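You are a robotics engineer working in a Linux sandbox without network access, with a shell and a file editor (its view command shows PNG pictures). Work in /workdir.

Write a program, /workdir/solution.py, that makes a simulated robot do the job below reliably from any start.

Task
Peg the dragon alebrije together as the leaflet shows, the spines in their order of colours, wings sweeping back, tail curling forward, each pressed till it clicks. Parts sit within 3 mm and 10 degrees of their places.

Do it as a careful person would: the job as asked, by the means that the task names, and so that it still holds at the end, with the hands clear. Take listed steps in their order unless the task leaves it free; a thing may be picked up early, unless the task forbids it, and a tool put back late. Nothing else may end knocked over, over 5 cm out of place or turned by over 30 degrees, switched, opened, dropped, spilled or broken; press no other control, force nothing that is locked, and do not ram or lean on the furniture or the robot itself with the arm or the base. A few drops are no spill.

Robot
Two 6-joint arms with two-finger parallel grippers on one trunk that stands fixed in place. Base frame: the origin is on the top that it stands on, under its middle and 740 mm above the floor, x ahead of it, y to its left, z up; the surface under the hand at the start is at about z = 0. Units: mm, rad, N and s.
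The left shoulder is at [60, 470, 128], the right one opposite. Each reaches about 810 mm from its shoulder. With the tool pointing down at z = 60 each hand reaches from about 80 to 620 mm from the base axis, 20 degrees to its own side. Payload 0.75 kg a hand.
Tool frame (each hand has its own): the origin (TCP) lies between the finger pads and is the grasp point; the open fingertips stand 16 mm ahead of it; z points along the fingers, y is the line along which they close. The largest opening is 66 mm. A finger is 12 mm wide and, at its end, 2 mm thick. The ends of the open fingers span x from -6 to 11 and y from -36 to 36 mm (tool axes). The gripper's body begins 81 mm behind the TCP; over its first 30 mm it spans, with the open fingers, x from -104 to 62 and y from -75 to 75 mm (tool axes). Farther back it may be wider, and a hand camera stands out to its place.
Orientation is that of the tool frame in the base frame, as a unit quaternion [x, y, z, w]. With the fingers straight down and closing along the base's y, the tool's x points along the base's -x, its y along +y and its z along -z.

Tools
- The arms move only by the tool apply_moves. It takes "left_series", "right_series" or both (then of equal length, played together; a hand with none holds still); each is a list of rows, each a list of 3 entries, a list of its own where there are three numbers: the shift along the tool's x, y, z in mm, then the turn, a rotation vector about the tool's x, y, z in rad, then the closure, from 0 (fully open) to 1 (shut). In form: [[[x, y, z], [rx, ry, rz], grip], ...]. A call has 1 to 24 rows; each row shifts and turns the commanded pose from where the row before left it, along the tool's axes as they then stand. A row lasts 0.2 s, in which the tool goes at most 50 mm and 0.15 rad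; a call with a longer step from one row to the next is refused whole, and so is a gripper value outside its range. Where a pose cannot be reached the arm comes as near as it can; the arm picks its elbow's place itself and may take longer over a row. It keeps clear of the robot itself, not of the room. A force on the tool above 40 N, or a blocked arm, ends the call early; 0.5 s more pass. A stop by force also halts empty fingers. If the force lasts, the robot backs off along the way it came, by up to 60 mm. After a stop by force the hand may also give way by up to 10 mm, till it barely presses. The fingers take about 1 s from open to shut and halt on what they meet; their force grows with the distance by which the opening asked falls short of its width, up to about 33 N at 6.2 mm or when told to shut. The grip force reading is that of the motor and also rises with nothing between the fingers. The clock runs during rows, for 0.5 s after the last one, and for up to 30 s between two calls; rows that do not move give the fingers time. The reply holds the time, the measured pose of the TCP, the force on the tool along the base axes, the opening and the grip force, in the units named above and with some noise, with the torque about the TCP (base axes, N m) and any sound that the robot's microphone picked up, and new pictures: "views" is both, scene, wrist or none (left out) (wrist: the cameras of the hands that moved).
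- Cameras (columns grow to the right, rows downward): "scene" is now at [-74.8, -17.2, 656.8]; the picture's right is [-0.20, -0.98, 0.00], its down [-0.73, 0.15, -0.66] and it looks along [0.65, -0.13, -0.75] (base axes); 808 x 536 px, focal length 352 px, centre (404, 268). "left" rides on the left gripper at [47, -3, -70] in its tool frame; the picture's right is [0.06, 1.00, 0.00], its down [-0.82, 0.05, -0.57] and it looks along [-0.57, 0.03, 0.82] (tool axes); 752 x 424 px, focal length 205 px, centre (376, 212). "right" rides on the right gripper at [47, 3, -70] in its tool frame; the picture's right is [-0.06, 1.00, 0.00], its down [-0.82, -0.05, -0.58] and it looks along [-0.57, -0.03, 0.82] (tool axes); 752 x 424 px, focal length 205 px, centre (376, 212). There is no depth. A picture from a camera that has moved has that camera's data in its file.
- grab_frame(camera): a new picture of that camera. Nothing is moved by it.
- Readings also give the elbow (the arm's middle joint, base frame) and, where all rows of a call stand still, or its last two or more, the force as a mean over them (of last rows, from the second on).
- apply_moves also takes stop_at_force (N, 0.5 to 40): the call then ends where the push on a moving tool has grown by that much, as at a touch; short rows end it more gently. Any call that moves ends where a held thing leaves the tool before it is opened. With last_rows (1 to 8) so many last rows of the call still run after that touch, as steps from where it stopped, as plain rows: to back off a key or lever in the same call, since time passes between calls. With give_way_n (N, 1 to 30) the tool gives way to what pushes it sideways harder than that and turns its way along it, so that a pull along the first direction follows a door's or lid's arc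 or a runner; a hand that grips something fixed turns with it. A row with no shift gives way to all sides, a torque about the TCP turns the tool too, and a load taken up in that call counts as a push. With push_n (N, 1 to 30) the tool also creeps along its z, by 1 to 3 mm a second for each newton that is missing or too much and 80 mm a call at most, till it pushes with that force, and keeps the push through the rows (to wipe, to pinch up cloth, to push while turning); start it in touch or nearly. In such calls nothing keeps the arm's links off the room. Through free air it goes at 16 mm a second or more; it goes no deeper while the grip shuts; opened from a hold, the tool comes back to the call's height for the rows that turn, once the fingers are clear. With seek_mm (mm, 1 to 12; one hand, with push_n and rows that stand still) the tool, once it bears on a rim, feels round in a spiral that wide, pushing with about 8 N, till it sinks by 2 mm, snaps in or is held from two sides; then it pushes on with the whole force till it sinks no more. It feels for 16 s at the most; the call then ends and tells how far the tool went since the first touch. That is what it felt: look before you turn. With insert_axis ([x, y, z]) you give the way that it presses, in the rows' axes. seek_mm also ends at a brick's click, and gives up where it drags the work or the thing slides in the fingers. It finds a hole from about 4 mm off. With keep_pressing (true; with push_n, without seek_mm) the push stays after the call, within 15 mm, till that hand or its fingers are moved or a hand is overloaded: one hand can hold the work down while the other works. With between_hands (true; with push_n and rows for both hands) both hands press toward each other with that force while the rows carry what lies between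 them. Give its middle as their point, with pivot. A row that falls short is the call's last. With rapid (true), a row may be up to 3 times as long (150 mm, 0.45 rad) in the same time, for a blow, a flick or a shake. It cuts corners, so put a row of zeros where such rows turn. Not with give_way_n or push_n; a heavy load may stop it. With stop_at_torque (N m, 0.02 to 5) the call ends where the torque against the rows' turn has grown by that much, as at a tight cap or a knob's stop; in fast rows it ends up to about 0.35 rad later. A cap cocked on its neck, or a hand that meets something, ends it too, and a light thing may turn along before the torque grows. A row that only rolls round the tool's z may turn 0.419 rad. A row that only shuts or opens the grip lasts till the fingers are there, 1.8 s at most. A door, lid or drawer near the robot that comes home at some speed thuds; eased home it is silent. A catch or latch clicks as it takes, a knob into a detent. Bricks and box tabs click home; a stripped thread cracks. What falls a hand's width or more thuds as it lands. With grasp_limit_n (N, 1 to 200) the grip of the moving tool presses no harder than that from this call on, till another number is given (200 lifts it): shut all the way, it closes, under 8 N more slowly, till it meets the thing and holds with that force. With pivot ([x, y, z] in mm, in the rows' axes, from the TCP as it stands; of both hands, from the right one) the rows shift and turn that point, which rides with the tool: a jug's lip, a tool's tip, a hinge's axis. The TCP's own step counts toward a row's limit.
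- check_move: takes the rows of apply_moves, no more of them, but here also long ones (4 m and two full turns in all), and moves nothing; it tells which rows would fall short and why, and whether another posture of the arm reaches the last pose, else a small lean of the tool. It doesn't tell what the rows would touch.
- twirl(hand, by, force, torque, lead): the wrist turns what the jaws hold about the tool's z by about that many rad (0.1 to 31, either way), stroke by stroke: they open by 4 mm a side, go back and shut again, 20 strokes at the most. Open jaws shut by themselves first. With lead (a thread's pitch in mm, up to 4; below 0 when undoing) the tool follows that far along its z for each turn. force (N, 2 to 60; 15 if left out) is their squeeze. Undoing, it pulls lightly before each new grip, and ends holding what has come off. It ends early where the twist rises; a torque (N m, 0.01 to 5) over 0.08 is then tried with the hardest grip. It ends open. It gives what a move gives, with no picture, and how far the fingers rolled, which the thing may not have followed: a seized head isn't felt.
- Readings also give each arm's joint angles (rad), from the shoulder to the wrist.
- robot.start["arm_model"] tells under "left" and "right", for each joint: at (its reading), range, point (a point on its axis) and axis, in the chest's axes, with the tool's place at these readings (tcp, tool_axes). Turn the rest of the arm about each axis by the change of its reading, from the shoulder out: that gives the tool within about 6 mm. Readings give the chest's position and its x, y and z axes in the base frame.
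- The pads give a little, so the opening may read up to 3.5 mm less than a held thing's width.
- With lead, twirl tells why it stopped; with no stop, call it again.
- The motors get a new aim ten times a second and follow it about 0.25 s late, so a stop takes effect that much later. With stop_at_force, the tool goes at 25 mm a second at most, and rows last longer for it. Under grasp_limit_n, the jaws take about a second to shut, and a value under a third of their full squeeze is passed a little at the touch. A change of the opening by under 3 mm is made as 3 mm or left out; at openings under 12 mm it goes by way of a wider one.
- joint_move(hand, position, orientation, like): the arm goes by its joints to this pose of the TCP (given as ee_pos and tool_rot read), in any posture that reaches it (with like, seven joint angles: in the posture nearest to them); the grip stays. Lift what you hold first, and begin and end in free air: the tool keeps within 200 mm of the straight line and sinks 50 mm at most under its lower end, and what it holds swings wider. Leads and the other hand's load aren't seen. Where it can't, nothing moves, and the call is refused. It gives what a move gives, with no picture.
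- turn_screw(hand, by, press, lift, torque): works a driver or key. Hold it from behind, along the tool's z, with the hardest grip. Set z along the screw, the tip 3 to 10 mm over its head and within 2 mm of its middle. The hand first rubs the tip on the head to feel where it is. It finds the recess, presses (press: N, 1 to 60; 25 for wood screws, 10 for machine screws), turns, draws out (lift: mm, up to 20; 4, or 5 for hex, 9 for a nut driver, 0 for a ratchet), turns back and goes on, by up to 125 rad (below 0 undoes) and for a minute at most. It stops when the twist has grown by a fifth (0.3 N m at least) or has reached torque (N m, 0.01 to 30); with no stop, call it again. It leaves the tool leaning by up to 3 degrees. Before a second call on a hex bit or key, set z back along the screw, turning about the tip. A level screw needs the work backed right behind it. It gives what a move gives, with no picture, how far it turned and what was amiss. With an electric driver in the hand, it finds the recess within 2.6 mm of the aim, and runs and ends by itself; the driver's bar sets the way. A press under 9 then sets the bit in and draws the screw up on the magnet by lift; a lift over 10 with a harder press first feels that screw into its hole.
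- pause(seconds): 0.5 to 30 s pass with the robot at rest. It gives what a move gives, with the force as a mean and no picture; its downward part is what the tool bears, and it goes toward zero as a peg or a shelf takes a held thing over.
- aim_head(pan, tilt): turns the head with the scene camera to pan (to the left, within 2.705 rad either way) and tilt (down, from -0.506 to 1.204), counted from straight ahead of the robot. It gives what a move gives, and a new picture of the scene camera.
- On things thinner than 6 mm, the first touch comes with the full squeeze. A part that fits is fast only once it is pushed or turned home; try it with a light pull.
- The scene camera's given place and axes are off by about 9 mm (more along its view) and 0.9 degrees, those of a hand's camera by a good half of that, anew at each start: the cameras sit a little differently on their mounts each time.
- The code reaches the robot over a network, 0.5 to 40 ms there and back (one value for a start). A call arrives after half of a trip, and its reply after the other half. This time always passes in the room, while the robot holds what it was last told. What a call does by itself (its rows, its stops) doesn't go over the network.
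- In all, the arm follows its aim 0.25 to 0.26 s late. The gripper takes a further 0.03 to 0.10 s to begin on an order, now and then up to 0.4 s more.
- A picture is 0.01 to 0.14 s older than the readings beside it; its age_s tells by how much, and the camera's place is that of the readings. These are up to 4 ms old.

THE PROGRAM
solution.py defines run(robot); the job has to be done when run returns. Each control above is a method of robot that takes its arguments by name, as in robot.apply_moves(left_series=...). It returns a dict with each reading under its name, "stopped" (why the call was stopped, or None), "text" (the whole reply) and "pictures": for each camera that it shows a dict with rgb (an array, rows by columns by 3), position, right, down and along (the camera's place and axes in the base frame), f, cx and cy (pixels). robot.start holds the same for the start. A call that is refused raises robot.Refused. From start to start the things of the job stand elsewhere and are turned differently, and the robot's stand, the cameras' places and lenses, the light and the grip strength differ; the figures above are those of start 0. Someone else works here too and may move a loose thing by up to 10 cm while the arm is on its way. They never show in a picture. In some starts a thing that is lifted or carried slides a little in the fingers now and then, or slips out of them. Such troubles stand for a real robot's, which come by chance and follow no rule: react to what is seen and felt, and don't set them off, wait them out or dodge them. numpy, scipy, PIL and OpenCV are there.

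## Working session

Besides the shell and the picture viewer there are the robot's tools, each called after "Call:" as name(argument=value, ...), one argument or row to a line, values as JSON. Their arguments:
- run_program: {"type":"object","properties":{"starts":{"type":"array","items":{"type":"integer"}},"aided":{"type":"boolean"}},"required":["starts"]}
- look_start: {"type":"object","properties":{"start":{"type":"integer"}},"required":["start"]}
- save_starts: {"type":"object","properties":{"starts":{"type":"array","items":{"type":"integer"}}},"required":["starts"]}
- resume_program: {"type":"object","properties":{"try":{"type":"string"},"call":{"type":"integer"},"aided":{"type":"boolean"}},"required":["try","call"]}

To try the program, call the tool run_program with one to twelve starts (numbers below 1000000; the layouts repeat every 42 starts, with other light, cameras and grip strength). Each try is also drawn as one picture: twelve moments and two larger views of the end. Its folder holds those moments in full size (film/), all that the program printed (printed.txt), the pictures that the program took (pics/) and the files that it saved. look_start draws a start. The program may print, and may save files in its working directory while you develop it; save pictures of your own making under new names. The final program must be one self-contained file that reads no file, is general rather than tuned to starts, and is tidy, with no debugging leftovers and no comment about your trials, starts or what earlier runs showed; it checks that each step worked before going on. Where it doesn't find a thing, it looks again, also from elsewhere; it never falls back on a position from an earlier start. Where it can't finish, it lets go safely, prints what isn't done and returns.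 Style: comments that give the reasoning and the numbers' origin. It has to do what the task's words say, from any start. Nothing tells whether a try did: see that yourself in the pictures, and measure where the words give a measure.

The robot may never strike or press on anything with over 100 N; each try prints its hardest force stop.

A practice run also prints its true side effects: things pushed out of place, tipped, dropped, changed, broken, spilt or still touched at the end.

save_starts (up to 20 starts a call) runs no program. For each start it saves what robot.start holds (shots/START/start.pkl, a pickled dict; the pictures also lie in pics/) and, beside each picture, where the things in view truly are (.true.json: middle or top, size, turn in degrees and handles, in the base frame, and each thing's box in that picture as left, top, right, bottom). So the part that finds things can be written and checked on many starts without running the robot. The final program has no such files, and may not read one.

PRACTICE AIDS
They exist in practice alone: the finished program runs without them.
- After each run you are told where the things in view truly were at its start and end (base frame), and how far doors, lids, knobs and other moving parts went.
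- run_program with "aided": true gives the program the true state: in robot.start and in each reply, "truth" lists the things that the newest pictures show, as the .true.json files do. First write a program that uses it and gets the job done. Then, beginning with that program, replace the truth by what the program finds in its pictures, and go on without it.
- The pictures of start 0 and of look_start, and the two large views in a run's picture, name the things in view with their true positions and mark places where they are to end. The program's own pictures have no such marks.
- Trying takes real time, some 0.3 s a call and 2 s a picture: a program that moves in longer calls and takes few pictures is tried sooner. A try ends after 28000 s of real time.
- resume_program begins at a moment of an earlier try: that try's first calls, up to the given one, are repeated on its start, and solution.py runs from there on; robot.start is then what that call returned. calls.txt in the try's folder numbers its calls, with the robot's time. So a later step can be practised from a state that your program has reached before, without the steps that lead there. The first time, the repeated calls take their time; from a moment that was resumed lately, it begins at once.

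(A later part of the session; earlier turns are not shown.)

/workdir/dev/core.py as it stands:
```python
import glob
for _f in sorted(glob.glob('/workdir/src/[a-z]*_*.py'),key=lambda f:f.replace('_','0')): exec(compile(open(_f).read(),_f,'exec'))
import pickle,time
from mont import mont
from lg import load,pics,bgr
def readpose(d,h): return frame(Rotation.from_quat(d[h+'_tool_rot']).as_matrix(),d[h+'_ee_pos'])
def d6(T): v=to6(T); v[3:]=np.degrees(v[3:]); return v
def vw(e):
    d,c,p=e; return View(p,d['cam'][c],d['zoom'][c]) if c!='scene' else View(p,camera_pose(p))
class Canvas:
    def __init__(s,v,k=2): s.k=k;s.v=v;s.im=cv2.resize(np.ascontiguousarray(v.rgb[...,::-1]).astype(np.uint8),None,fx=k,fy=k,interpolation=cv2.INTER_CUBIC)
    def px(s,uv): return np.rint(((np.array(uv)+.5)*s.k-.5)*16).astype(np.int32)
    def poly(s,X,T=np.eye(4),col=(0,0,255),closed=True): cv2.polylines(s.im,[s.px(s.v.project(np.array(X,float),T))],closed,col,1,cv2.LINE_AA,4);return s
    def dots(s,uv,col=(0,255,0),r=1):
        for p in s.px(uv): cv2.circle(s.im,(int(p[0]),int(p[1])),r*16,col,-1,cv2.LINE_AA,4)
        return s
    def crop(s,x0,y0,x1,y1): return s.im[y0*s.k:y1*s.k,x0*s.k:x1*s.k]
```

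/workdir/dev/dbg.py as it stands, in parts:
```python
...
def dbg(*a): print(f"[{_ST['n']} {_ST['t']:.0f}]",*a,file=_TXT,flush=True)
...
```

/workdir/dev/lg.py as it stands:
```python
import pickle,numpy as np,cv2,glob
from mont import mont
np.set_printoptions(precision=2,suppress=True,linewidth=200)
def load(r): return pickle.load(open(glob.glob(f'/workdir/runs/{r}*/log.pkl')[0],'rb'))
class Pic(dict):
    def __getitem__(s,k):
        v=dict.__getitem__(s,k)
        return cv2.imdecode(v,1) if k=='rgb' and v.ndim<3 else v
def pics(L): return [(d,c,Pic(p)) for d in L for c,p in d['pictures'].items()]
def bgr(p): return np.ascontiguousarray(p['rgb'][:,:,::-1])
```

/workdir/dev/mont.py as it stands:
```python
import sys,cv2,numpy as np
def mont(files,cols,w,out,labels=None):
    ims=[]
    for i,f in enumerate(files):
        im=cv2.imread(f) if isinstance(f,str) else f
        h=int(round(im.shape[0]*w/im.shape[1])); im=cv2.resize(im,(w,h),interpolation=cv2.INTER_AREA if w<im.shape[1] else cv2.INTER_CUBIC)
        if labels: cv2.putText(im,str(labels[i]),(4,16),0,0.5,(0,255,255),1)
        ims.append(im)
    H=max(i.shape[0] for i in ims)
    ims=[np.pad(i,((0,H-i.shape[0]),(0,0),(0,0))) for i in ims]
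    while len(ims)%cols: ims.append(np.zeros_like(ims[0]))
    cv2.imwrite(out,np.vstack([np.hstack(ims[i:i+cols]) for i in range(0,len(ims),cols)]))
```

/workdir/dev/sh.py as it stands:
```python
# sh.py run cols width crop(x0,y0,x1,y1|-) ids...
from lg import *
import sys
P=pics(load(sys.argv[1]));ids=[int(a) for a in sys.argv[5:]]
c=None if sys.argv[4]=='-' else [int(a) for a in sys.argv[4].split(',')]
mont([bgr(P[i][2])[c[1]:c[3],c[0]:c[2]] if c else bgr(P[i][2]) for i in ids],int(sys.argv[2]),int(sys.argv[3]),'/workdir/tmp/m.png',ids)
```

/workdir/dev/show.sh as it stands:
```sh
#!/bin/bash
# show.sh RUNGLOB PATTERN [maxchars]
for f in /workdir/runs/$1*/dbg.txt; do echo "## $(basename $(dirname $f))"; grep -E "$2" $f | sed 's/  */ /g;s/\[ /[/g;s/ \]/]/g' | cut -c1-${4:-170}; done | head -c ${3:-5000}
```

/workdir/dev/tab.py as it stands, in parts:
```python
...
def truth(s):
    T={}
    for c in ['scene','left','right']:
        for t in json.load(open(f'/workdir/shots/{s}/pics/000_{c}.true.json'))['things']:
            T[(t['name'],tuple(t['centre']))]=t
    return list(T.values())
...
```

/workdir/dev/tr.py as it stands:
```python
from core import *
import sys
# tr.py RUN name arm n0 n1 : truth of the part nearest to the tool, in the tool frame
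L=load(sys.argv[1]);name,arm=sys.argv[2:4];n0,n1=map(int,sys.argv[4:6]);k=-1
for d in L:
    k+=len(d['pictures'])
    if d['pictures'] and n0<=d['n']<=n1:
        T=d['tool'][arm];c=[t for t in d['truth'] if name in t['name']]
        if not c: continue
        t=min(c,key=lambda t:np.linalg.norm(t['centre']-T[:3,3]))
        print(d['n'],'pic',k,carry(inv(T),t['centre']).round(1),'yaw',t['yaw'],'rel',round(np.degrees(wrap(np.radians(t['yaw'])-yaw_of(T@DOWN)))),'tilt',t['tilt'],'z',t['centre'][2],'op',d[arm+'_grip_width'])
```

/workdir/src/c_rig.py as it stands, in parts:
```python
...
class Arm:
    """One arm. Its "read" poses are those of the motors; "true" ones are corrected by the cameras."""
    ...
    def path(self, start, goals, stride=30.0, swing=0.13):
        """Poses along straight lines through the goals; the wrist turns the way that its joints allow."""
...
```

Call:
run_program(
  starts=[8,16,27,30,37],
  aided=true,
)

```text
start 8: the program ran to its end; ended at 855 s after 596 calls; force stops 0; side effects: none; picture: runs/037_start8/film.png
truly, at the start (base frame, mm): dragon body middle [276.0, -155.0, 62.0], turned -14.0 degrees; red spine middle [255.0, 257.0, 28.0], turned -93.0 degrees; orange spine middle [194.0, 235.0, 31.0], turned -93.0 degrees; yellow spine middle [250.0, 157.0, 34.0], turned -93.0 degrees; green spine middle [189.0, 135.0, 35.0], turned -93.0 degrees; blue spine middle [196.0, 285.0, 34.0], turned -93.0 degrees; purple spine middle [252.0, 207.0, 31.0], turned -93.0 degrees; pink spine middle [191.0, 185.0, 28.0], turned -93.0 degrees; white horn middle [374.0, -435.0, 34.0], turned -55.0 degrees; yellow ear middle [316.0, -353.0, 39.0], turned -55.0 degrees; orange wing middle [368.0, -356.0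, 56.0], turned -55.0 degrees; white horn middle [403.0, -476.0, 34.0], turned -55.0 degrees; yellow ear middle [345.0, -394.0, 39.0], turned -55.0 degrees; orange wing middle [400.0, -333.0, 56.0], turned -55.0 degrees; green tail middle [451.0, -432.0, 63.0], turned -55.0 degrees; wing drying board middle [388.0, -394.0, 9.0], turned -55.0 degrees
truly, at the end (base frame, mm): dragon body middle [119.0, -95.0, 62.0], turned 57.0 degrees; red spine middle [98.0, -126.0, 96.0], turned 56.0 degrees; orange spine middle [112.0, -106.0, 101.0], turned 57.0 degrees; yellow spine middle [125.0, -85.0, 104.0], turned 57.0 degrees; green spine middle [139.0, -65.0, 105.0], turned 57.0 degrees; blue spine middle [152.0, -44.0, 103.0], turned 57.0 degrees; purple spine middle [166.0, -24.0, 99.0], turned 57.0 degrees; pink spine middle [179.0, -3.0, 94.0], turned 57.0 degrees; white horn middle [41.0, -189.0, 137.0], turned 56.0 degrees; yellow ear middle [55.0, -155.0, 145.0], turned 57.0 degrees; orange wing middle [152.0, -97.0, 125.0], turned 57.0 degrees; white horn middle [63.0, -204.0, 137.0], turned 32.0 degrees; yellow ear middle [89.0, -177.0, 145.0], turned 56.0 degrees; orange wing middle [104.0, -65.0, 125.0], turned 57.0 degrees; green tail middle [204.0, 35.0, 124.0], turned 56.0 degrees; wing drying board middle [388.0, -392.0, 9.0], turned -55.0 degrees
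tail: the left arm was stopped (stopped in row 2 (left hand): the held thing left the tool; the commanded pose is now the measured one)
not done: []

start 16: the program ran to its end; ended at 1035 s after 768 calls; force stops 0; side effects: dragon horn1 is still touched; picture: runs/037_start16/film.png
truly, at the start (base frame, mm): dragon body middle [251.0, 11.0, 62.0], turned -160.0 degrees; red spine middle [291.0, 376.0, 28.0], turned -66.0 degrees; orange spine middle [246.0, 328.0, 31.0], turned -66.0 degrees; yellow spine middle [332.0, 285.0, 34.0], turned -66.0 degrees; green spine middle [287.0, 237.0, 35.0], turned -66.0 degrees; blue spine middle [226.0, 374.0, 34.0], turned -66.0 degrees; purple spine middle [311.0, 330.0, 31.0], turned -66.0 degrees; pink spine middle [267.0, 283.0, 28.0], turned -66.0 degrees; white horn middle [320.0, -391.0, 34.0], turned -111.0 degrees; yellow ear middle [356.0, -298.0, 39.0], turned -111.0 degrees; orange wing middle [382.0, -342.0, 56.0], turned -111.0 degrees; white horn middle [303.0, -438.0, 34.0], turned -111.0 degrees; yellow ear middle [338.0, -345.0, 39.0], turned -111.0 degrees; orange wing middle [419.0, -356.0, 56.0], turned -111.0 degrees; green tail middle [366.0, -454.0, 63.0], turned -111.0 degrees; leaflet middle [556.0, 3.0, 133.0], turned -85.0 degrees
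truly, at the end (base frame, mm): dragon body middle [288.0, -288.0, 69.0], turned 33.0 degrees; red spine middle [253.0, -311.0, 98.0], turned 33.0 degrees; orange spine middle [273.0, -298.0, 106.0], turned 33.0 degrees; yellow spine middle [293.0, -285.0, 112.0], turned 33.0 degrees; green spine middle [313.0, -272.0, 117.0], turned 33.0 degrees; blue spine middle [334.0, -258.0, 118.0], turned 33.0 degrees; purple spine middle [355.0, -245.0, 118.0], turned 33.0 degrees; pink spine middle [376.0, -231.0, 115.0], turned 33.0 degrees; white horn middle [171.0, -347.0, 127.0], turned 37.0 degrees; yellow ear middle [359.0, -299.0, 39.0], turned -112.0 degrees; orange wing middle [388.0, -346.0, 56.0], turned -112.0 degrees; white horn middle [268.0, -471.0, 282.0], turned -85.0 degrees; yellow ear middle [340.0, -346.0, 39.0], turned -111.0 degrees; orange wing middle [421.0, -359.0, 56.0], turned -112.0 degrees; green tail middle [367.0, -456.0, 63.0], turned -112.0 degrees; wing drying board middle [364.0, -382.0, 9.0], turned -112.0 degrees
horn: the robot refused a move (it found no way there; nothing moved)
horn: something is in the right hand's way
horn: the horn did not find its slot
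horn: the horn did not find its slot
horn: the horn did not find its slot
horn: the dragon is not where it was
not done: ['horn', 'ear', 'ear', 'tail', 'wing', 'wing']

start 27: the program ran to its end; ended at 1325 s after 1073 calls; force stops 0; side effects: dragon tail is still touched; picture: runs/037_start27/film.png
truly, at the start (base frame, mm): dragon body middle [280.0, -50.0, 62.0], turned -102.0 degrees; red spine middle [300.0, 339.0, 28.0], turned -118.0 degrees; orange spine middle [235.0, 344.0, 31.0], turned -118.0 degrees; yellow spine middle [253.0, 250.0, 34.0], turned -118.0 degrees; green spine middle [189.0, 256.0, 35.0], turned -118.0 degrees; blue spine middle [259.0, 389.0, 34.0], turned -118.0 degrees; purple spine middle [277.0, 294.0, 31.0], turned -118.0 degrees; pink spine middle [212.0, 300.0, 28.0], turned -118.0 degrees; white horn middle [302.0, -434.0, 34.0], turned -58.0 degrees; yellow ear middle [249.0, -349.0, 39.0], turned -58.0 degrees; orange wing middle [300.0, -355.0, 56.0], turned -58.0 degrees; white horn middle [329.0, -476.0, 34.0], turned -58.0 degrees; yellow ear middle [276.0, -391.0, 39.0], turned -58.0 degrees; orange wing middle [334.0, -334.0, 56.0], turned -58.0 degrees; green tail middle [380.0, -435.0, 63.0], turned -58.0 degrees; leaflet middle [589.0, -48.0, 133.0], turned -75.0 degrees
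truly, at the end (base frame, mm): dragon body middle [269.0, -89.0, 62.0], turned 163.0 degrees; red spine middle [305.0, -100.0, 96.0], turned 163.0 degrees; orange spine middle [281.0, -92.0, 101.0], turned 164.0 degrees; yellow spine middle [258.0, -85.0, 104.0], turned 163.0 degrees; green spine middle [234.0, -78.0, 105.0], turned 163.0 degrees; blue spine middle [211.0, -71.0, 103.0], turned 163.0 degrees; purple spine middle [187.0, -64.0, 99.0], turned 163.0 degrees; pink spine middle [164.0, -57.0, 94.0], turned 163.0 degrees; white horn middle [381.0, -137.0, 137.0], turned 163.0 degrees; yellow ear middle [345.0, -132.0, 145.0], turned 163.0 degrees; orange wing middle [304.0, -353.0, 56.0], turned -58.0 degrees; white horn middle [389.0, -111.0, 137.0], turned 159.0 degrees; yellow ear middle [356.0, -94.0, 145.0], turned 163.0 degrees; orange wing middle [338.0, -332.0, 56.0], turned -58.0 degrees; green tail middle [275.0, -470.0, 304.0], turned 179.0 degrees; wing drying board middle [323.0, -392.0, 9.0], turned -58.0 degrees
horn: something is in the right hand's way
horn: something is in the right hand's way
tail: the tail did not find its slot
tail: the tail did not find its slot
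tail: the tail did not find its slot
tail: the tail did not find its slot
tail: the tail did not find its slot
tail: the tail did not find its slot
not done: ['tail', 'wing', 'wing']

start 30: the program ran to its end; ended at 952 s after 637 calls; force stops 0; side effects: none; picture: runs/037_start30/film.png
truly, at the start (base frame, mm): dragon body middle [252.0, -58.0, 62.0], turned -87.0 degrees; red spine middle [233.0, 361.0, 28.0], turned -67.0 degrees; orange spine middle [188.0, 315.0, 31.0], turned -67.0 degrees; yellow spine middle [272.0, 270.0, 34.0], turned -67.0 degrees; green spine middle [227.0, 223.0, 35.0], turned -67.0 degrees; blue spine middle [168.0, 361.0, 34.0], turned -67.0 degrees; purple spine middle [253.0, 316.0, 31.0], turned -67.0 degrees; pink spine middle [207.0, 269.0, 28.0], turned -67.0 degrees; white horn middle [265.0, -386.0, 34.0], turned -102.0 degrees; yellow ear middle [286.0, -288.0, 39.0], turned -102.0 degrees; orange wing middle [318.0, -328.0, 56.0], turned -102.0 degrees; white horn middle [254.0, -435.0, 34.0], turned -102.0 degrees; yellow ear middle [275.0, -337.0, 39.0], turned -102.0 degrees; orange wing middle [357.0, -337.0, 56.0], turned -102.0 degrees; green tail middle [320.0, -441.0, 63.0], turned -102.0 degrees; leaflet middle [485.0, 9.0, 133.0], turned -98.0 degrees
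truly, at the end (base frame, mm): dragon body middle [141.0, -84.0, 62.0], turned 52.0 degrees; red spine middle [118.0, -113.0, 96.0], turned 53.0 degrees; orange spine middle [133.0, -94.0, 101.0], turned 52.0 degrees; yellow spine middle [148.0, -74.0, 104.0], turned 52.0 degrees; green spine middle [163.0, -55.0, 105.0], turned 52.0 degrees; blue spine middle [178.0, -36.0, 103.0], turned 52.0 degrees; purple spine middle [193.0, -16.0, 99.0], turned 52.0 degrees; pink spine middle [208.0, 3.0, 94.0], turned 52.0 degrees; white horn middle [56.0, -172.0, 137.0], turned 76.0 degrees; yellow ear middle [73.0, -139.0, 145.0], turned 52.0 degrees; orange wing middle [174.0, -88.0, 125.0], turned 52.0 degrees; white horn middle [77.0, -188.0, 137.0], turned 49.0 degrees; yellow ear middle [105.0, -164.0, 145.0], turned 52.0 degrees; orange wing middle [128.0, -53.0, 125.0], turned 52.0 degrees; green tail middle [236.0, 39.0, 124.0], turned 52.0 degrees; wing drying board middle [304.0, -366.0, 9.0], turned -101.0 degrees
not done: []

start 37: the program ran to its end; ended at 976 s after 650 calls; force stops 0; side effects: none; picture: runs/037_start37/film.png
truly, at the start (base frame, mm): dragon body middle [276.0, -98.0, 62.0], turned -127.0 degrees; red spine middle [276.0, 280.0, 28.0], turned -53.0 degrees; orange spine middle [243.0, 224.0, 31.0], turned -53.0 degrees; yellow spine middle [336.0, 200.0, 34.0], turned -53.0 degrees; green spine middle [303.0, 144.0, 35.0], turned -53.0 degrees; blue spine middle [213.0, 264.0, 34.0], turned -53.0 degrees; purple spine middle [306.0, 240.0, 31.0], turned -53.0 degrees; pink spine middle [273.0, 184.0, 28.0], turned -53.0 degrees; white horn middle [328.0, -444.0, 34.0], turned -79.0 degrees; yellow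 ear middle [309.0, -346.0, 39.0], turned -79.0 degrees; orange wing middle [354.0, -370.0, 56.0], turned -79.0 degrees; white horn middle [338.0, -493.0, 34.0], turned -79.0 degrees; yellow ear middle [319.0, -395.0, 39.0], turned -79.0 degrees; orange wing middle [394.0, -362.0, 56.0], turned -79.0 degrees; green tail middle [400.0, -473.0, 63.0], turned -79.0 degrees; wing drying board middle [358.0, -413.0, 9.0], turned -79.0 degrees
truly, at the end (base frame, mm): dragon body middle [246.0, -34.0, 62.0], turned 150.0 degrees; red spine middle [278.0, -53.0, 96.0], turned 149.0 degrees; orange spine middle [257.0, -40.0, 101.0], turned 149.0 degrees; yellow spine middle [236.0, -28.0, 104.0], turned 149.0 degrees; green spine middle [215.0, -15.0, 105.0], turned 149.0 degrees; blue spine middle [194.0, -3.0, 103.0], turned 149.0 degrees; purple spine middle [173.0, 9.0, 99.0], turned 150.0 degrees; pink spine middle [151.0, 22.0, 94.0], turned 149.0 degrees; white horn middle [344.0, -107.0, 137.0], turned 149.0 degrees; yellow ear middle [309.0, -94.0, 145.0], turned 149.0 degrees; orange wing middle [246.0, 0.0, 125.0], turned 150.0 degrees; white horn middle [357.0, -84.0, 137.0], turned 149.0 degrees; yellow ear middle [330.0, -60.0, 145.0], turned 149.0 degrees; orange wing middle [217.0, -50.0, 125.0], turned 150.0 degrees; green tail middle [112.0, 45.0, 124.0], turned 150.0 degrees; wing drying board middle [359.0, -410.0, 9.0], turned -79.0 degrees
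red spine: something is in the right hand's way
red spine: something is in the right hand's way
red spine: something is in the right hand's way
not done: []
```

```bash
cd /workdir
dev/show.sh 037_start16 'TROUBLE|SLIDE|slid off|hold |=====|PECK horn|room [a-z]' 5000 | tail -n +20; cd dev; python3 sl.py 037 | head -c 4000
```

```text
[264 402] room horn -30
[264 402] SLIDE left -139.0 [8, 4] [172.09 -96.95] -150.54818388987104
[279 434] slid off by [-4.06 4.88 0. 0. 0. 3.04]
[279 434] room horn -30
[279 434] SLIDE right 132.0 [6] [236.35 -57.8] -177.51039389497495
[294 465] slid off by [-3.61 -0.59 0. 0. 0. 1.25]
[294 465] room horn 24
[301 481] hold [1.27 -12.83 6.53] [0.21 -1.98 -1.06 1.82 -0.1 -0.3]
[325 510] PECK horn (0, 0) 3 [-0.45 -0.27 2.93] [-0.1 0.18 -3.01] 3.8 [-0.35 0.34 -3.3] 3.9 [-0.07 0.24 -6.7] 3.5
[344 534] ===== horn board
[344 534] room horn 26
[357 557] TROUBLE the robot refused a move (it found no way there; nothing moved)
[357 557] ===== horn hand
[364 571] room horn -30
[364 571] SLIDE left 132.0 [22] [285.2 -29.29] 115.84530509169448
[380 600] slid off by [1.52 -5.3 0. 0. 0. 3.7]
[380 600] room horn 22
[380 600] SLIDE left 132.0 [4] [314.58 -48.54] 89.55019827394995
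[393 619] slid off by [-4.36 -1.02 0. 0. 0. 1.31]
[393 619] room horn 27
[399 628] hold [-0.28 0.3 13.07] [-0.87 -1.03 -2.42 -0.41 -0.33 0.08]
[405 639] TROUBLE something is in the right hand's way
[405 639] ===== horn hand
[413 655] room horn 26
[419 666] hold [-0.36 0.73 13.56] [0.07 0.51 -2.57 -0.23 -0.62 0.01]
[438 687] PECK horn (0, 0) 3 [0.51 -0.92 4.97] [0.85 -0.64 0.25] 11.1
[451 698] PECK horn (0, 0) 3 [-0.14 -0.54 4.57] [-1.51 -0.4 2.62] 15.1
[460 706] PECK horn (2, 0) 5 [2.51 0.09 4.6] [0.99 -0.01 4.2] 16.2
[469 713] PECK horn (-2, 0) 3 [-2.44 -0.4 4.] [-3.62 -0.43 2.36] 14.7
[476 719] PECK horn (0, 1.6) 4 [-0.19 2.09 5.47] [0. 2.19 -0.57] 11.0
[491 732] PECK horn (0, -1.6) 3 [0.24 -1.86 4.17] [-1.22 -2.42 -0.8] 13.6
[506 744] PECK horn (4, 0) 4 [4.34 -0.55 4.06] [4.06 -0.37 -2.8] 11.2
[515 752] PECK horn (-4, 0) 3 [-3.69 0.04 3.78] [-4.19 -0.22 -0.08] 11.1
[518 754] TROUBLE the horn did not find its slot
[518 754] ===== horn hand
[526 769] room horn 23
[532 780] hold [-0.35 0.94 13.16] [0.57 -0.16 -2.35 -0.23 -0.72 -0.04]
[549 800] PECK horn (0, 0) 4 [-0.63 -0.38 5.64] [-1.01 -0.61 -2.83] 8.8
[563 812] PECK horn (0, 0) 2 [0.42 0.41 3.] [0.04 -0.36 -2.38] 3.9 [0.47 0.34 -4.64] 4.2 [0.48 0.19 -4.74] 9.8 [-0.9 0.33 -5.53] 10.8
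[577 823] PECK horn (2, 0) 2 [1.78 0.26 5.19] [2.52 0.16 -2.4] 4.3 [2.36 -0.02 -3.74] 4.9 [2.08 -0.1 -4.69] 9.0 [1.69 -0.3 -4.99] 11.1
[586 831] PECK horn (-2, 0) 3 [-1.9 -0.2 3.72] [-1.64 -0.45 -0.83] 10.6
[601 843] PECK horn (0, 1.6) 5 [-0.3 1.67 5.12] [-2.53 4.04 -2.08] 12.0
[616 855] PECK horn (0, -1.6) 4 [0.14 -2.06 4.68] [-0.33 0.55 -1.43] 12.6
[629 866] PECK horn (4, 0) 3 [3.8 0.44 3.44] [3.84 0.49 0.53] 14.2
[642 877] PECK horn (-4, 0) 4 [-4.62 -0. 3.61] [-5.67 0.08 -1.29] 13.7
[645 880] TROUBLE the horn did not find its slot
[645 880] ===== horn hand
[653 894] room horn 3
[653 894] SLIDE left 132.0 [3] [236.59 -116.94] 86.84918330484565
[666 918] slid off by [-1.77 9.36 0. 0. 0. -5.81]
[666 918] room horn 28
[672 926] hold [2.4 -4.52 8.29] [-0.14 1.36 -2.15 -0.79 -1.2 0.08]
[683 941] PECK horn (0, 0) 4 [-0.09 0.35 3.16] [0.3 -0.51 -2.53] 12.7
[692 949] PECK horn (0, 0) 5 [0.24 0.41 3.09] [0.16 0.28 1.05] 21.8
[699 955] PECK horn (2, 0) 5 [1.68 0.39 5.21] [1.33 0.15 1.59] 25.7
[710 964] PECK horn (-2, 0) 5 [-2.38 0.21 2.84] [-2.6 0.39 1.15] 26.5
[721 973] PECK horn (0, 1.6) 5 [0.05 1.22 3.15] [-0.11 1.12 1.62] 25.3
[732 983] PECK horn (0, -1.6) 5 [-0.24 -2.13 3.92] [-0.38 -1.77 1.52] 27.2
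[743 992] PECK horn (4, 0) 5 [3.82 -0.18 3.82] [3.66 -0.59 2.69] 25.6
[752 1000] PECK horn (-4, 0) 5 [-4.29 -0.13 3.99] [-4.6 -0.06 2.21] 28.7
[755 1002] TROUBLE the horn did not find its slot
[755 1002] ===== horn hand
[766 1031] TROUBLE the dragon is not where it was
# 037_start16
257 r hand (129,-0,60) -> (108,63,61) 23 dragon (-15,15,19) rel (132,5,61) 4 op 51.6/10 50.2/0 F [-0.0, 8.0, -3.0] STOP
271 l hand (-142,1,95) -> (1,44,107) -7 dragon (139,33,-4) rel (-139,1,107) -3 op 48.1/13 45.5/29 F [-7.0, 16.0, -6.0] STOP
287 r hand (127,1,61) -> (40,-67,61) -30 dragon (-74,-3,-29) rel (131,-1,61) -1 op 51.9/13 47.8/24 F [-0.0, -3.0, -1.0] STOP
372 l hand (130,-2,61) -> (2,-151,70) -67 dragon (-53,-28,-63) rel (134,-7,70) -4 op 51.3/9 47.3/22 F [1.0, -2.0, -3.0] STOP
386 l hand (134,-4,61) -> (84,-79,64) -30 dragon (-36,-9,-29) rel (139,-3,64) -1 op 51.0/6 49.0/28 F [-1.0, 2.0, 1.0] STOP
659 l hand (136,-1,61) -> (62,47,62) 23 dragon (-64,4,20) rel (133,-2,62) 3 op 51.9/13 49.6/29 F [0.0, -1.0, -2.0] STOP
# 037_start27
32 r hand (132,-0,61) -> (2,-145,61) -66 dragon (-59,-22,-63) rel (137,-2,61) -3 op 51.7/9 47.9/24 F [-1.0, -5.0, -2.0] STOP
274 r hand (132,-0,61) -> (111,63,60) 23 dragon (-17,19,19) rel (135,0,60) 4 op 51.8/9 49.3/1 F [1.0, 8.0, -1.0] STOP
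288 l hand (-141,-5,92) -> (-54,41,96) -15 dragon (85,11,-12) rel (-142,-1,96) -3 op 46.4/1 45.0/28 F [-5.0, 7.0, -5.0] 
329 r hand (-138,-1,95) -> (-114,78,99) -22 dragon (17,29,-20) rel (-140,1,99) -2 op 46.6/1 46.3/1 F [6.0, 7.0, -2.0] 
342 r hand (133,-1,62) -> (89,-40,64) -15 dragon (-42,-7,-15) rel (135,2,64) 0 op 51.3/10 49.0/28 F [-2.0, -7.0, -2.0] STOP
# 037_start30
33 r hand (132,-3,60) -> (-1,-102,61) -45 dragon (-94,-7,-44) rel (133,-3,61) -1 op 51.9/9 49.0/28 F [-1.0, -6.0, -0.0] STOP
286 l hand (-138,-4,94) -> (-45,-71,87) 23 dragon (83,-16,22) rel (-139,-3,87) 1 op 46.5/2 47.1/3 F [6.0, -10.0, 0.0] 
299 r hand (133,-3,61) -> (-53,115,61) 75 dragon (-106,-10,67) rel (135,0,61) 8 op 51.9/10 49.8/3 F [0.0, -3.0, 0.0] STOP
320 l hand (130,-2,60) -> (74,59,57) 22 dragon (-48,14,20) rel (131,1,57) 2 op 51.9/6 50.4/1 F [8.0, -11.0, 0.0] 
333 l hand (-142,-2,95) -> (52,-161,96) 67 dragon (116,-33,64) rel (-142,2,96) 3 op 46.7/3 46.4/1 F [-1.0, -1.0, 2.0] STOP
348 l hand (131,2,60) -> (-68,6,63) 15 dragon (-195,-24,12) rel (130,3,63) 3 op 51.3/4 50.7/2 F [-1.0, 1.0, 2.0] STOP
# 037_start37
33 r hand (135,-6,60) -> (-18,-157,62) -73 dragon (-72,-26,-66) rel (141,-4,62) -7 op 51.5/8 49.7/22 F [-1.0, -4.0, 0.0] STOP
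77 r hand (136,-1,61) -> (86,-102,62) -37 dragon (-28,-25,-34) rel (138,-0,62) -3 op 52.3/12 49.4/22 F [-2.0, -8.0, -2.0] STOP
95 r hand (-134,2,95) -> (-43,64,101) -22 dragon (82,11,-20) rel (-135,7,101) -2 op 47.6/7 45.5/22 F [6.0, 8.0, -3.0] STOP
528 l hand (134,0,60) -> (66,55,55) 22 dragon (-62,4,21) rel (138,1,55) 1 op 52.0/10 50.2/24 F [-1.0, 2.0, 0.0] STOP
# 037_start8
38 r hand (129,2,63) -> (-14,138,67) 59 dragon (-86,26,56) rel (133,3,67) 3 op 51.6/9 47.5/23 F [-2.0, -4.0, -1.0] STOP
52 r hand (-139,5,96) -> (22,34,96) -7 dragon (162,16,-5) rel (-142,6,96) -2 op 47.5/10 44.2/26 F [-2.0, -7.0, -2.0] STOP
495 l hand (132,5,60) -> (-96,65,55) 23 dragon (-210,13,23) rel (125,3,55) -0 op 51.4/5 50.6/5 F [2.0, -5.0, 1.0] 
```

```bash
cd /workdir; cat > dev/rg.sh <<'E'
#!/bin/bash
# rg.sh RUN n0 n1 [pattern] [chars] [width]
awk -F'[][ ]' -v a=$2 -v b=$3 '$2>=a && $2<=b' /workdir/runs/$1/dbg.txt | grep -E "${4:-.}" | sed 's/  */ /g;s/\[ /[/g;s/ \]/]/g' | cut -c1-${6:-170} | head -c ${5:-4000}
E
chmod +x dev/rg.sh; dev/rg.sh 037_start16 344 440 'PIC|held|hover|TROUBLE|dragon innov|survey d|closed' 5000; cd dev; python3 tr.py 037_start16 horn right 344 450 | head -30; python3 - <<'E'
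from core import *
L=load('037_start16')
for d in L:
    if d['n'] in(355,356,357,404,405): print(d['n'],d['call'][:5],d['tool']['right'][:3,3].round(),np.round(d['right_force']),np.round(d['right_joint angles'],2),d['kw'].get('position'),d['tool']['left'][:3,3].round())
E
```

```text
[346 540] PIC 70 right
[348 543] PIC 71 right
[350 545] hover [[-0.3, 0.4, 0.1]] [-0.13 -0.12 -0.16]
[351 546] PIC 72 right
[351 546] closed 11.0 [2.07 0.01 3.61] [0.76 0.16 1.37 0.3 -0.14 -0.05]
[354 549] PIC 73 right
[354 549] held 0.98 [0.37 -0.74 0.93] [-0.01 -0.13 0.04] 11.0
[355 554] PIC 74 right
[355 554] held 0.9 [-0.1 -3.02 10.24] [-6.45 -1.72 9.96] 11.0
[355 554] right dragon innov [-0.32 0.07 -0.05 0.04 0.12 0.07] True -> [239.34 -56.91 -176.73]
[357 557] PIC 75 right
[357 557] held 0.88 [-0.06 -4.58 15.93] [-10.02 -2.53 15.74] 11.0
[357 557] right dragon innov [-0.37 0.43 -0.07 0.01 0.14 0.12] True -> [239.31 -57.14 -176.67]
[357 557] TROUBLE the robot refused a move (it found no way there; nothing moved)
[364 571] PIC 76 scene
[364 571] survey dragon [8.22 3.53 0. 0. 0. 0.]
[366 580] PIC 77 left
[366 580] left dragon innov [0.06 -0.83 -0.66 -0.07 0.18 -0.08] True -> [238.68 -56.55 -176.75]
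[371 585] hover [[-1.9, 0.8, -4.0], [0.6, 0.1, -0.5]] [0.43 0.04 -0.02]
[373 588] REPLY stopped in row 4 (left hand): the held thing left the tool; the commanded pose is now the measured one ['stopped in row 4 (left hand): the held thing left
[380 600] PIC 78 left
[380 600] left dragon innov [-1.48 -8.14 -0.17 0.05 0.03 3.76] True -> [289.31 -25.61 119.56]
[382 604] PIC 79 left
[382 604] left dragon innov [-0.53 -0.42 0.1 -0. 0.12 0.] True -> [289.52 -25.55 119.56]
[385 608] hover [[1.9, -0.3, 0.6]] [-0.53 0.31 0.19]
[387 611] REPLY stopped in row 5 (left hand): the held thing left the tool; the commanded pose is now the measured one ['stopped in row 5 (left hand): the held thing left
[393 619] PIC 80 left
[393 619] left dragon innov [-4.3 -2.05 0.46 0.04 0.16 1.05] True -> [315.56 -52.92 90.86]
[395 623] PIC 81 left
[395 623] left dragon innov [-0.74 -0.38 0.56 -0.01 0.18 0.14] True -> [315.73 -52.97 90.93]
[398 626] hover [[1.4, 1.0, -0.7]] [-0.18 0.11 0.16]
[401 634] PIC 82 right
[401 634] held 0.61 [1.06 -0.77 10.04] [-5.12 0.36 9.64] 11.0
[401 634] right dragon innov [-0.03 -1.17 0.21 0.07 0.04 -0.13] True -> [316.99 -52.88 90.82]
[403 637] PIC 83 right
[403 637] held 0.63 [-2.73 0.45 7.93] [-7.64 0.24 7.77] 11.0
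[403 637] right dragon innov [0.3 -0.31 0.47 0.03 -0.03 -0.03] True -> [317.23 -52.83 90.8]
[405 639] TROUBLE something is in the right hand's way
[413 655] PIC 84 scene
[413 655] survey dragon [-7.94 4.11 0. 0. 0. 3.44]
[415 661] PIC 85 left
[415 661] left dragon innov [-0.91 1.3 0.3 0. 0.14 0.08] True -> [316.08 -53.25 90.9]
[418 664] hover [[-0.2, -0.1, 0.3]] [0.03 -0.14 0.1]
[421 672] PIC 86 right
[421 672] held 0.65 [-6.27 1.18 14.28] [-15.24 1.16 14.2] 11.0
[421 672] right dragon innov [0.24 -1.12 0.34 0.03 0.03 -0.13] True -> [317.2 -52.95 90.77]
[423 675] PIC 87 right
[423 675] held 0.6 [-8.09 3.87 9.33] [-13.95 2.23 9.27] 11.0
[423 675] right dragon innov [-0.03 0.03 0.25 -0.03 0.06 0.09] True -> [317.19 -52.86 90.81]
[437 687] hover [[-1.8, 1.2, 4.4], [0.8, -0.6, 3.9], [-0.6, 0.3, -3.3], [0.4, 0.6, 0.6], [-0.8, -0.7, -2.4], [0.4, 0.7, 1.8], [0.5, -0.9, -1.0]] [-0.14 0.53 -0.19]
346 pic 70 [  4.6  -5.4 132.6] yaw -111.0 rel -90 tilt 0 z 34.0 op 26.1
348 pic 71 [ 5.7 -5.1 47.6] yaw -111.0 rel -90 tilt 0 z 34.0 op 26.1
351 pic 72 [ 7.  -3.8  6.6] yaw -111.0 rel -90 tilt 1 z 34.0 op 11.0
354 pic 73 [ 6.4 -3.8  6.1] yaw -111.0 rel -90 tilt 1 z 115.0 op 11.0
355 pic 74 [-1.2 -3.5  5.7] yaw -177.0 rel -90 tilt 2 z 208.0 op 11.0
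357 pic 75 [-0.3 -3.8  6.1] yaw -177.0 rel -90 tilt 4 z 204.0 op 11.0
364 pic 76 [ 7.8 -1.7  7. ] yaw -90.0 rel -90 tilt 6 z 274.0 op 11.0
366 pic 77 [ 7.8 -1.7  6.4] yaw -90.0 rel -90 tilt 6 z 274.0 op 11.0
380 pic 78 [ 7.3 -1.7  6.2] yaw -90.0 rel -90 tilt 6 z 274.0 op 11.0
382 pic 79 [ 7.3 -1.7  6.2] yaw -90.0 rel -90 tilt 6 z 274.0 op 11.0
393 pic 80 [ 7.4 -1.7  6.1] yaw -90.0 rel -90 tilt 6 z 274.0 op 11.0
395 pic 81 [ 7.4 -1.7  6.1] yaw -90.0 rel -90 tilt 6 z 274.0 op 11.0
401 pic 82 [-2.8  1.3  7.7] yaw 90.0 rel -92 tilt 18 z 232.0 op 11.0
403 pic 83 [-2.8  1.7  7. ] yaw 90.0 rel -91 tilt 13 z 181.0 op 11.0
413 pic 84 [ 7.5 -1.5  6.6] yaw -89.0 rel -89 tilt 1 z 290.0 op 11.0
415 pic 85 [ 8.1 -1.3  6.4] yaw -89.0 rel -89 tilt 1 z 290.0 op 11.0
421 pic 86 [-3.   1.   6.7] yaw 91.0 rel -89 tilt 11 z 211.0 op 11.0
423 pic 87 [-2.3  1.6  7.1] yaw 92.0 rel -89 tilt 17 z 173.0 op 11.0
442 pic 88 [-3.2  1.2  6.5] yaw 92.0 rel -89 tilt 12 z 173.0 op 11.0
355 apply [360. -39. 214.] [ -8. -11.  -4.] [0.95 0.76 0.   0.45 0.   2.   2.48] None [103. -69.  95.]
356 apply [360. -40. 210.] [ -5. -10.  -2.] [ 0.96  0.84  0.    0.3  -0.04  2.1   2.48] None [103. -69.  95.]
357 apply [360. -40. 210.] [-4. -8. -3.] [ 0.96  0.84  0.    0.3  -0.04  2.1   2.48] None [103. -69.  95.]
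404 joint [ 328. -176.  164.] [-7. -8. -2.] [ 0.81  0.24  0.    1.48  0.03  1.6  -2.33] [326.0, -180.0, 169.0] [313.  82.  96.]
405 joint [ 330. -173.  155.] [ 5.  3. 14.] [ 0.82  0.25  0.    1.49  0.03  1.57 -2.33] [324.0, -178.0, 153.0] [313.  82.  96.]
```

```bash
cd /workdir/dev; python3 sh.py 037_start16 6 300 316,150,436,300 72 73 74 75 82 86; cat held.py h1.py | head -70
```

```text
from core import *
import re
def episodes(run):
    "list of (part index, [picture ids while held])"
    f=glob.glob(f'/workdir/runs/{run}*/dbg.txt')[0];out=[];on=False;k=-1
    for l in open(f):
        if ' closed ' in l: k+=1;out.append((k,[]));on=True
        elif ' press ' in l or 'TROUBLE' in l: on=False
        elif ' PIC ' in l and on: out[-1][1].append(int(l.split()[3]))
    return out
if __name__=='__main__':
    ims=[];lab=[]
    for run in('034_start3','034_start6'):
        P=pics(load(run));E=episodes(run)
        for k in(0,3,7,9,11):
            for i in(E[k][1][0],E[k][1][-1]): ims.append(bgr(P[i][2])[90:330,316:436]);lab.append(i)
    mont(ims,10,180,'/workdir/tmp/m.png',lab)
from held import *
import sys
ims=[]
for run in sys.argv[1:]:
    P=pics(load(run));E=episodes(run);parts=leaflet_steps()
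    for k,ids in E:
        if k>13: break
        part=parts[k]
        def V(i): d,c,p=P[i];return View(p,inv(d['tool'][c])@d['cam'][c],d['zoom'][c])
        d,c,p=P[ids[0]];B=on_table(*d['state'][Rig.THINGS[part.board]])
        g=min(part.grasps,key=lambda g:abs(wrap(yaw_of(part.standing(B)@g)-yaw_of(d['tool'][c]))))
        h=Hold(part,inv(g),V(ids[0]));out=[];t=time.time()
        for i in ids[1:5]:
            q=h.follow(V(i));tip=carry(inv(h.first)@h.pose,[0,0,-14])-[0,0,-14]
            out.append(f"{tip[0]:.1f},{tip[2]:.1f},{np.degrees(h.slide[2]):.1f} q{q:.2f}")
        print(run[-1],part.name[:6],' | '.join(out))
```

View /workdir/tmp/m.png

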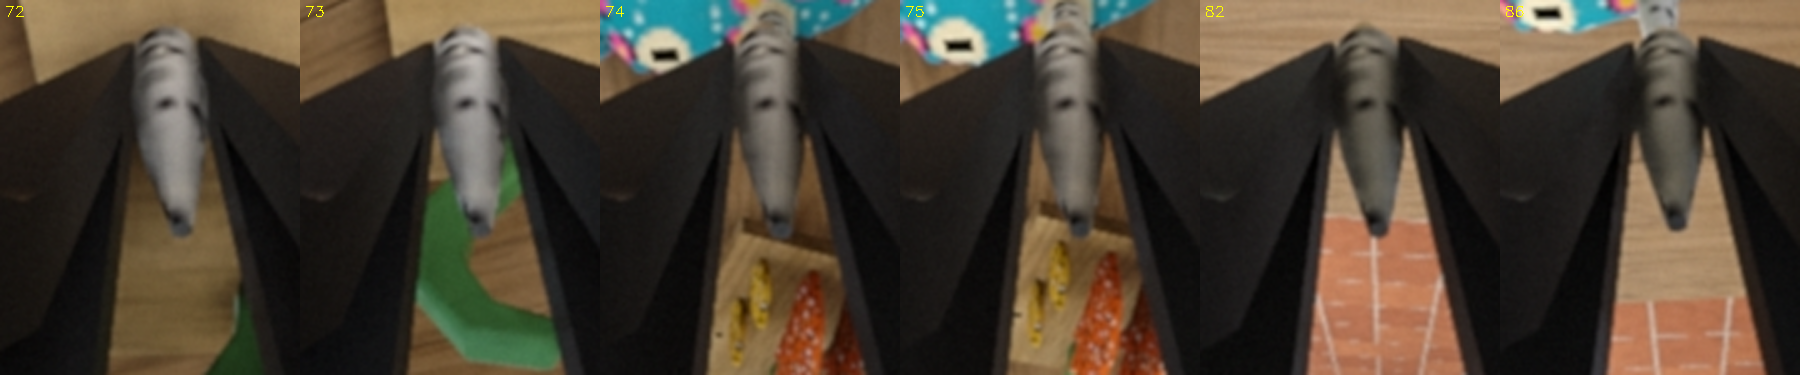

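```bash
cd /workdir/dev; cat > st1.py <<'E'
import re,glob,sys,os
# st1.py GLOBS : per part, tracked slide at first peck and number of pecks
for g in sys.argv[1:]:
  for f in sorted(glob.glob(f'/workdir/runs/{g}*/dbg.txt')):
    o=[];held=None;cur=None
    for l in open(f):
        if ' closed ' in l: cur=None
        if ' held ' in l and 'REPLY' not in l and 'TROUBLE' not in l:
            v=re.findall(r'\[([^\]]*)\]',l);held=[float(x) for x in v[2].split()]+[float(l.split()[3])]
        if ' PECK ' in l:
            if cur is None: cur=[l.split()[3][:2],held,0];o.append(cur)
            cur[2]+=1
    print(os.path.basename(os.path.dirname(f)).replace('_start','/'),' '.join(f"{n}{'' if max(abs(h[0]),abs(h[1])/2)<0.8 else f'({h[0]:.0f},{h[1]:.0f},{h[2]:.0f} q{h[3]:.1f})'}{'' if c==1 else f'*{c}'}" for n,h,c in o))
E
python3 st1.py 035 036 037 | head -c 5000; cd ..; dev/rg.sh 037_start27 520 700 'held|hover|TROUBLE|PECK|closed|=====|room ' 4500 200
```

```text
035/0 re or(1,0,-1 q0.9) ye gr bl pu*4 pi ho(-2,2,2 q0.9) ho ea ea
035/1 re or ye gr bl pu pi ho ho ea(1,0,-1 q0.9) ea ta wi wi
035/2 re(0,-2,-0 q0.9) or(-0,-2,0 q0.9) ye(0,-2,0 q0.9) gr bl pu(-0,-4,1 q1.0) pi ho ho(0,2,-0 q0.7) ea ea ta wi(2,0,-2 q0.9)*3 wi(1,-0,-1 q0.9)
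035/6 re or ye gr bl pu pi*2 ho(-0,2,-0 q0.7) ho ea*2 ea*3 ta(0,-2,-0 q1.0) wi wi
036/0 re or ye gr bl*4 pu*2 pi ho ho ea ea(-1,0,1 q0.9) ta wi(3,0,-3 q0.8)*2 wi
036/13 re or ye gr bl pu pi ho(-0,2,-1 q0.7) ho ea ea ta wi(-2,0,2 q0.8) wi
036/16 re or ye(0,-3,-0 q0.9) gr bl pu pi
036/27 
036/37 
036/8 
037/16 re or ye gr bl pu pi(1,0,-1 q0.9) ho ho(-14,2,9 q0.6)*24
037/27 re or ye gr bl pu pi ho ho ea ea ta(4,-0,-3 q0.2)*48
037/30 re or ye gr bl pu(-0,-2,1 q0.9) pi ho ho ea ea ta wi(3,0,-2 q0.8)*3 wi
037/37 re or ye gr bl pu*2 pi ho ho ea ea ta wi wi
037/8 re or ye gr(-0,-2,-0 q0.9) bl pu(-2,-0,2 q0.9)*2 pi(1,-1,-2 q1.0) ho ho(-0,2,-0 q0.9) ea(-1,-0,1 q0.9) ea(-1,0,1 q0.9) ta wi(-5,0,8 q0.8) wi(2,-0,-1 q0.9)
[528 808] hover [[-1.7, 0.5, -0.1], [0.7, 1.1, 0.2], [-0.9, -0.7, 0.4], [0.4, 0.6, 0.6]] [-0.18 -0.16 -0.08]
[529 809] closed 10.8 [2.04 -0.81 4.48] [0.45 0.59 1.2 0.1 -0.2 -0.09]
[533 813] held 0.37 [0.39 -0.96 -1.22] [0.94 -0.39 -0.79] 10.8
[533 813] travel right [194.27 -68.5 192.95] room 102 0
[535 820] held 0.18 [0.86 -0.09 -7.31] [7.22 -0.52 -7.16] 10.8
[537 823] held 0.21 [1.37 -0.08 -3.06] [3.81 -0.3 -2.86] 10.8
[547 831] hover [[0.3, 0.4, 2.4], [0.6, -0.2, 0.8], [-1.1, 0.0, -0.1], [0.8, -0.4, -0.7], [-0.0, -0.3, 0.4]] [0.19 0.07 -0.04]
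[548 832] PECK tail (0, 0) 4 [0.09 -0.29 3.6] [0.2 0.01 0.53] 12.5
[552 835] held 0.29 [2.06 0.26 -5.68] [6.95 -0.46 -5.54] 10.8
[562 843] hover [[0.6, 0.2, -2.0], [-0.8, 0.4, 0.4], [0.7, -0.2, -0.3], [-0.8, 0.5, 1.0], [-0.4, 0.6, -0.3]] [-0.02 -0.24 0.13]
[563 844] PECK tail (0, 0) 4 [-0.56 0.45 4.34] [0.74 0.36 0.19] 14.5
[567 847] held 0.32 [2.34 -0.92 -3.65] [5.38 -0.7 -3.51] 10.8
[571 850] hover [[-0.8, -0.1, -0.2], [0.3, -0.1, 0.0]] [-0.15 0.27 -0.07]
[572 851] PECK tail (2, 0) 3 [2.36 -0. 3.98] [2.51 0.62 -0.42] 11.8
[576 854] held 0.34 [3.23 -0.56 -6.39] [8.79 -0.65 -6.3] 10.8
[588 864] hover [[1.7, 0.6, -0.9], [-0.9, -0.7, 0.1], [-0.3, 0.8, 2.0], [0.3, -0.7, -1.1], [-0.5, 0.9, 1.7], [0.8, -0.2, -1.3]] [0.22 -0.08 0.08]
[589 864] PECK tail (-2, 0) 3 [-1.2 -0.02 5.29] [-0.34 -0.34 -0.09] 13.8
[593 868] held 0.31 [3.61 -0.24 -6.86] [9.6 -0.54 -6.77] 10.8
[595 870] hover [[0.1, 0.2, 1.4]] [0. -0.19 0.03]
[596 871] PECK tail (0, 1.6) 3 [-0. 1.81 2.57] [0.15 2.02 -0.38] 11.9
[600 874] held 0.31 [3.82 -0.96 -6.37] [9.36 -0.91 -6.28] 10.8
[604 877] hover [[-0.8, 0.3, -3.7], [0.4, -0.3, 0.5]] [-0.19 0.55 0.09]
[605 878] PECK tail (0, -1.6) 3 [0.49 -1.72 3.47] [1.14 -1.36 -0.63] 14.1
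[609 881] held 0.33 [3.41 -1. -5.42] [8.1 -0.9 -5.33] 10.8
[611 883] hover [[0.3, -0.2, -0.5]] [-0.18 0.09 -0.03]
[612 884] PECK tail (4, 0) 3 [4.3 -0.1 4.51] [4.46 0.09 -1.09] 14.0
[616 887] held 0.32 [3.98 -0.81 -6.79] [9.91 -0.81 -6.71] 10.8
[624 893] hover [[1.8, 1.0, 2.9], [0.4, -0.7, -1.2], [0.8, 0.3, 1.1], [0.2, 0.2, 0.1]] [0.07 -0.02 -0.07]
[625 894] PECK tail (-4, 0) 3 [-3.86 0.21 3.89] [-3.23 0.2 -0.18] 11.2
[628 897] TROUBLE the tail did not find its slot
[628 897] ===== tail hand
[628 897] travel right [287.78 -466.75 299.21] room 72 0
[630 902] travel left [254.41 313.84 156.78] room 195 0
[631 906] travel left [291.14 467. 299.3] room 180 0
[632 908] room tail 22
[632 908] travel right [199.27 -71.33 192.93] room 103 0
[633 912] held 0.27 [4.33 0.46 -5.97] [9.52 -0.48 -5.89] 10.8
[635 916] held 0.25 [4.24 0.43 -6.11] [9.55 -0.48 -6.03] 10.8
[639 920] hover [[-1.3, 0.5, -2.6], [-0.6, 0.1, 0.0]] [-0.21 0.11 0.4]
[640 920] PECK tail (0, 0) 4 [-0.59 -0.02 3.96] [0. -0.51 -0.18] 13.8
[644 923] held 0.31 [4.12 -1.18 -5.9] [9.25 -1.07 -5.82] 10.8
[656 933] hover [[-0.3, 0.5, -0.1], [-0.8, 0.1, -0.2], [0.9, -0.2, -0.4], [-0.7, -0.5, -0.8], [0.7, 0.5, 1.7], [-0.2, -0.5, -1.3]] [-0.07 0.06 -0.26]
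[657 934] PECK tail (0, 0) 4 [-0.02 -0.56 5.28] [0.26 -0.33 -0.71] 13.8
[661 937] held 0.32 [3.65 -1.05 -5.65] [8.55 -0.95 -5.56] 10.8
[667 942] hover [[-0.9, 0.5, -0.1], [0.3, 0.6, -0.1], [0.3, -0.4, -0.3]] [-0.09 0.09 0.07]
[668 942] PECK tail (2, 0) 3 [2.38 -0.33 4.32] [2.7 -0.94 -1.14] 14.2
[672 946] held 0.28 [3.96 -0.82 -6.04] [9.21 -0.8 -5.96] 10.8
[684 955] hover [[1.3, 0.2, 0.7], [-0.1, 0.9, 0.8], [0.0, -0.7, -1.6], [-0.4, 0.7, 1.6], [-0.3, -0.8, -2.6], [0.5, -0.1, 1.4]] [0.27 0.01 0.36]
[685 956] PECK tail (-2, 0) 3 [-1.47 0.09 2.64] [-1.02 0.71 -0.41] 14.0
[689 959] held 0.31 [3.71 -1.31 -5.38] [8.36 -1.15 -5.29] 10.8
[693 962] hover [[-0.3, 0.7, 3.1], [-0.2, -0.2, -0.3]] [0.23 -0.15 -0.24]
[694 963] PECK tail (0, 1.6) 2 [-0.12 1.34 4.28] [0.28 0.76 -0.91] 9.2
[698 966] held 0.3 [3.7 -1.04 -5.68] [8.62 -0.94 -5.59] 10.8
```

```bash
cd /workdir; dev/rg.sh 037_start27 520 548 'PIC'; cd dev; python3 tr.py 037_start27 tail right 520 570 | head; ids=$(../dev/rg.sh 037_start27 529 548 'PIC' | awk '{print $4}' | tr '\n' ' '); python3 sh.py 037_start27 4 440 226,60,526,424 $ids
```

```text
[520 802] PIC 100 right
[529 809] PIC 101 right
[533 813] PIC 102 right
[535 820] PIC 103 right
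[537 823] PIC 104 right
520 pic 100 [17.  -0.8 30.2] yaw -58.0 rel 180 tilt 3 z 63.0 op 23.8
529 pic 101 [ 7.2  2.4 -9.9] yaw -58.0 rel 180 tilt 3 z 63.0 op 10.8
533 pic 102 [ 7.3  2.7 -9.4] yaw -58.0 rel 180 tilt 1 z 143.0 op 10.8
535 pic 103 [ 8.3 -0.4 -7.9] yaw 163.0 rel 180 tilt 2 z 194.0 op 10.8
537 pic 104 [ 8.2  0.6 -8. ] yaw 163.0 rel 180 tilt 7 z 157.0 op 10.8
552 pic 105 [ 8.3  0.6 -8.2] yaw 162.0 rel 179 tilt 4 z 155.0 op 10.8
567 pic 106 [ 8.5  0.9 -8.2] yaw 163.0 rel 180 tilt 7 z 154.0 op 10.8
```

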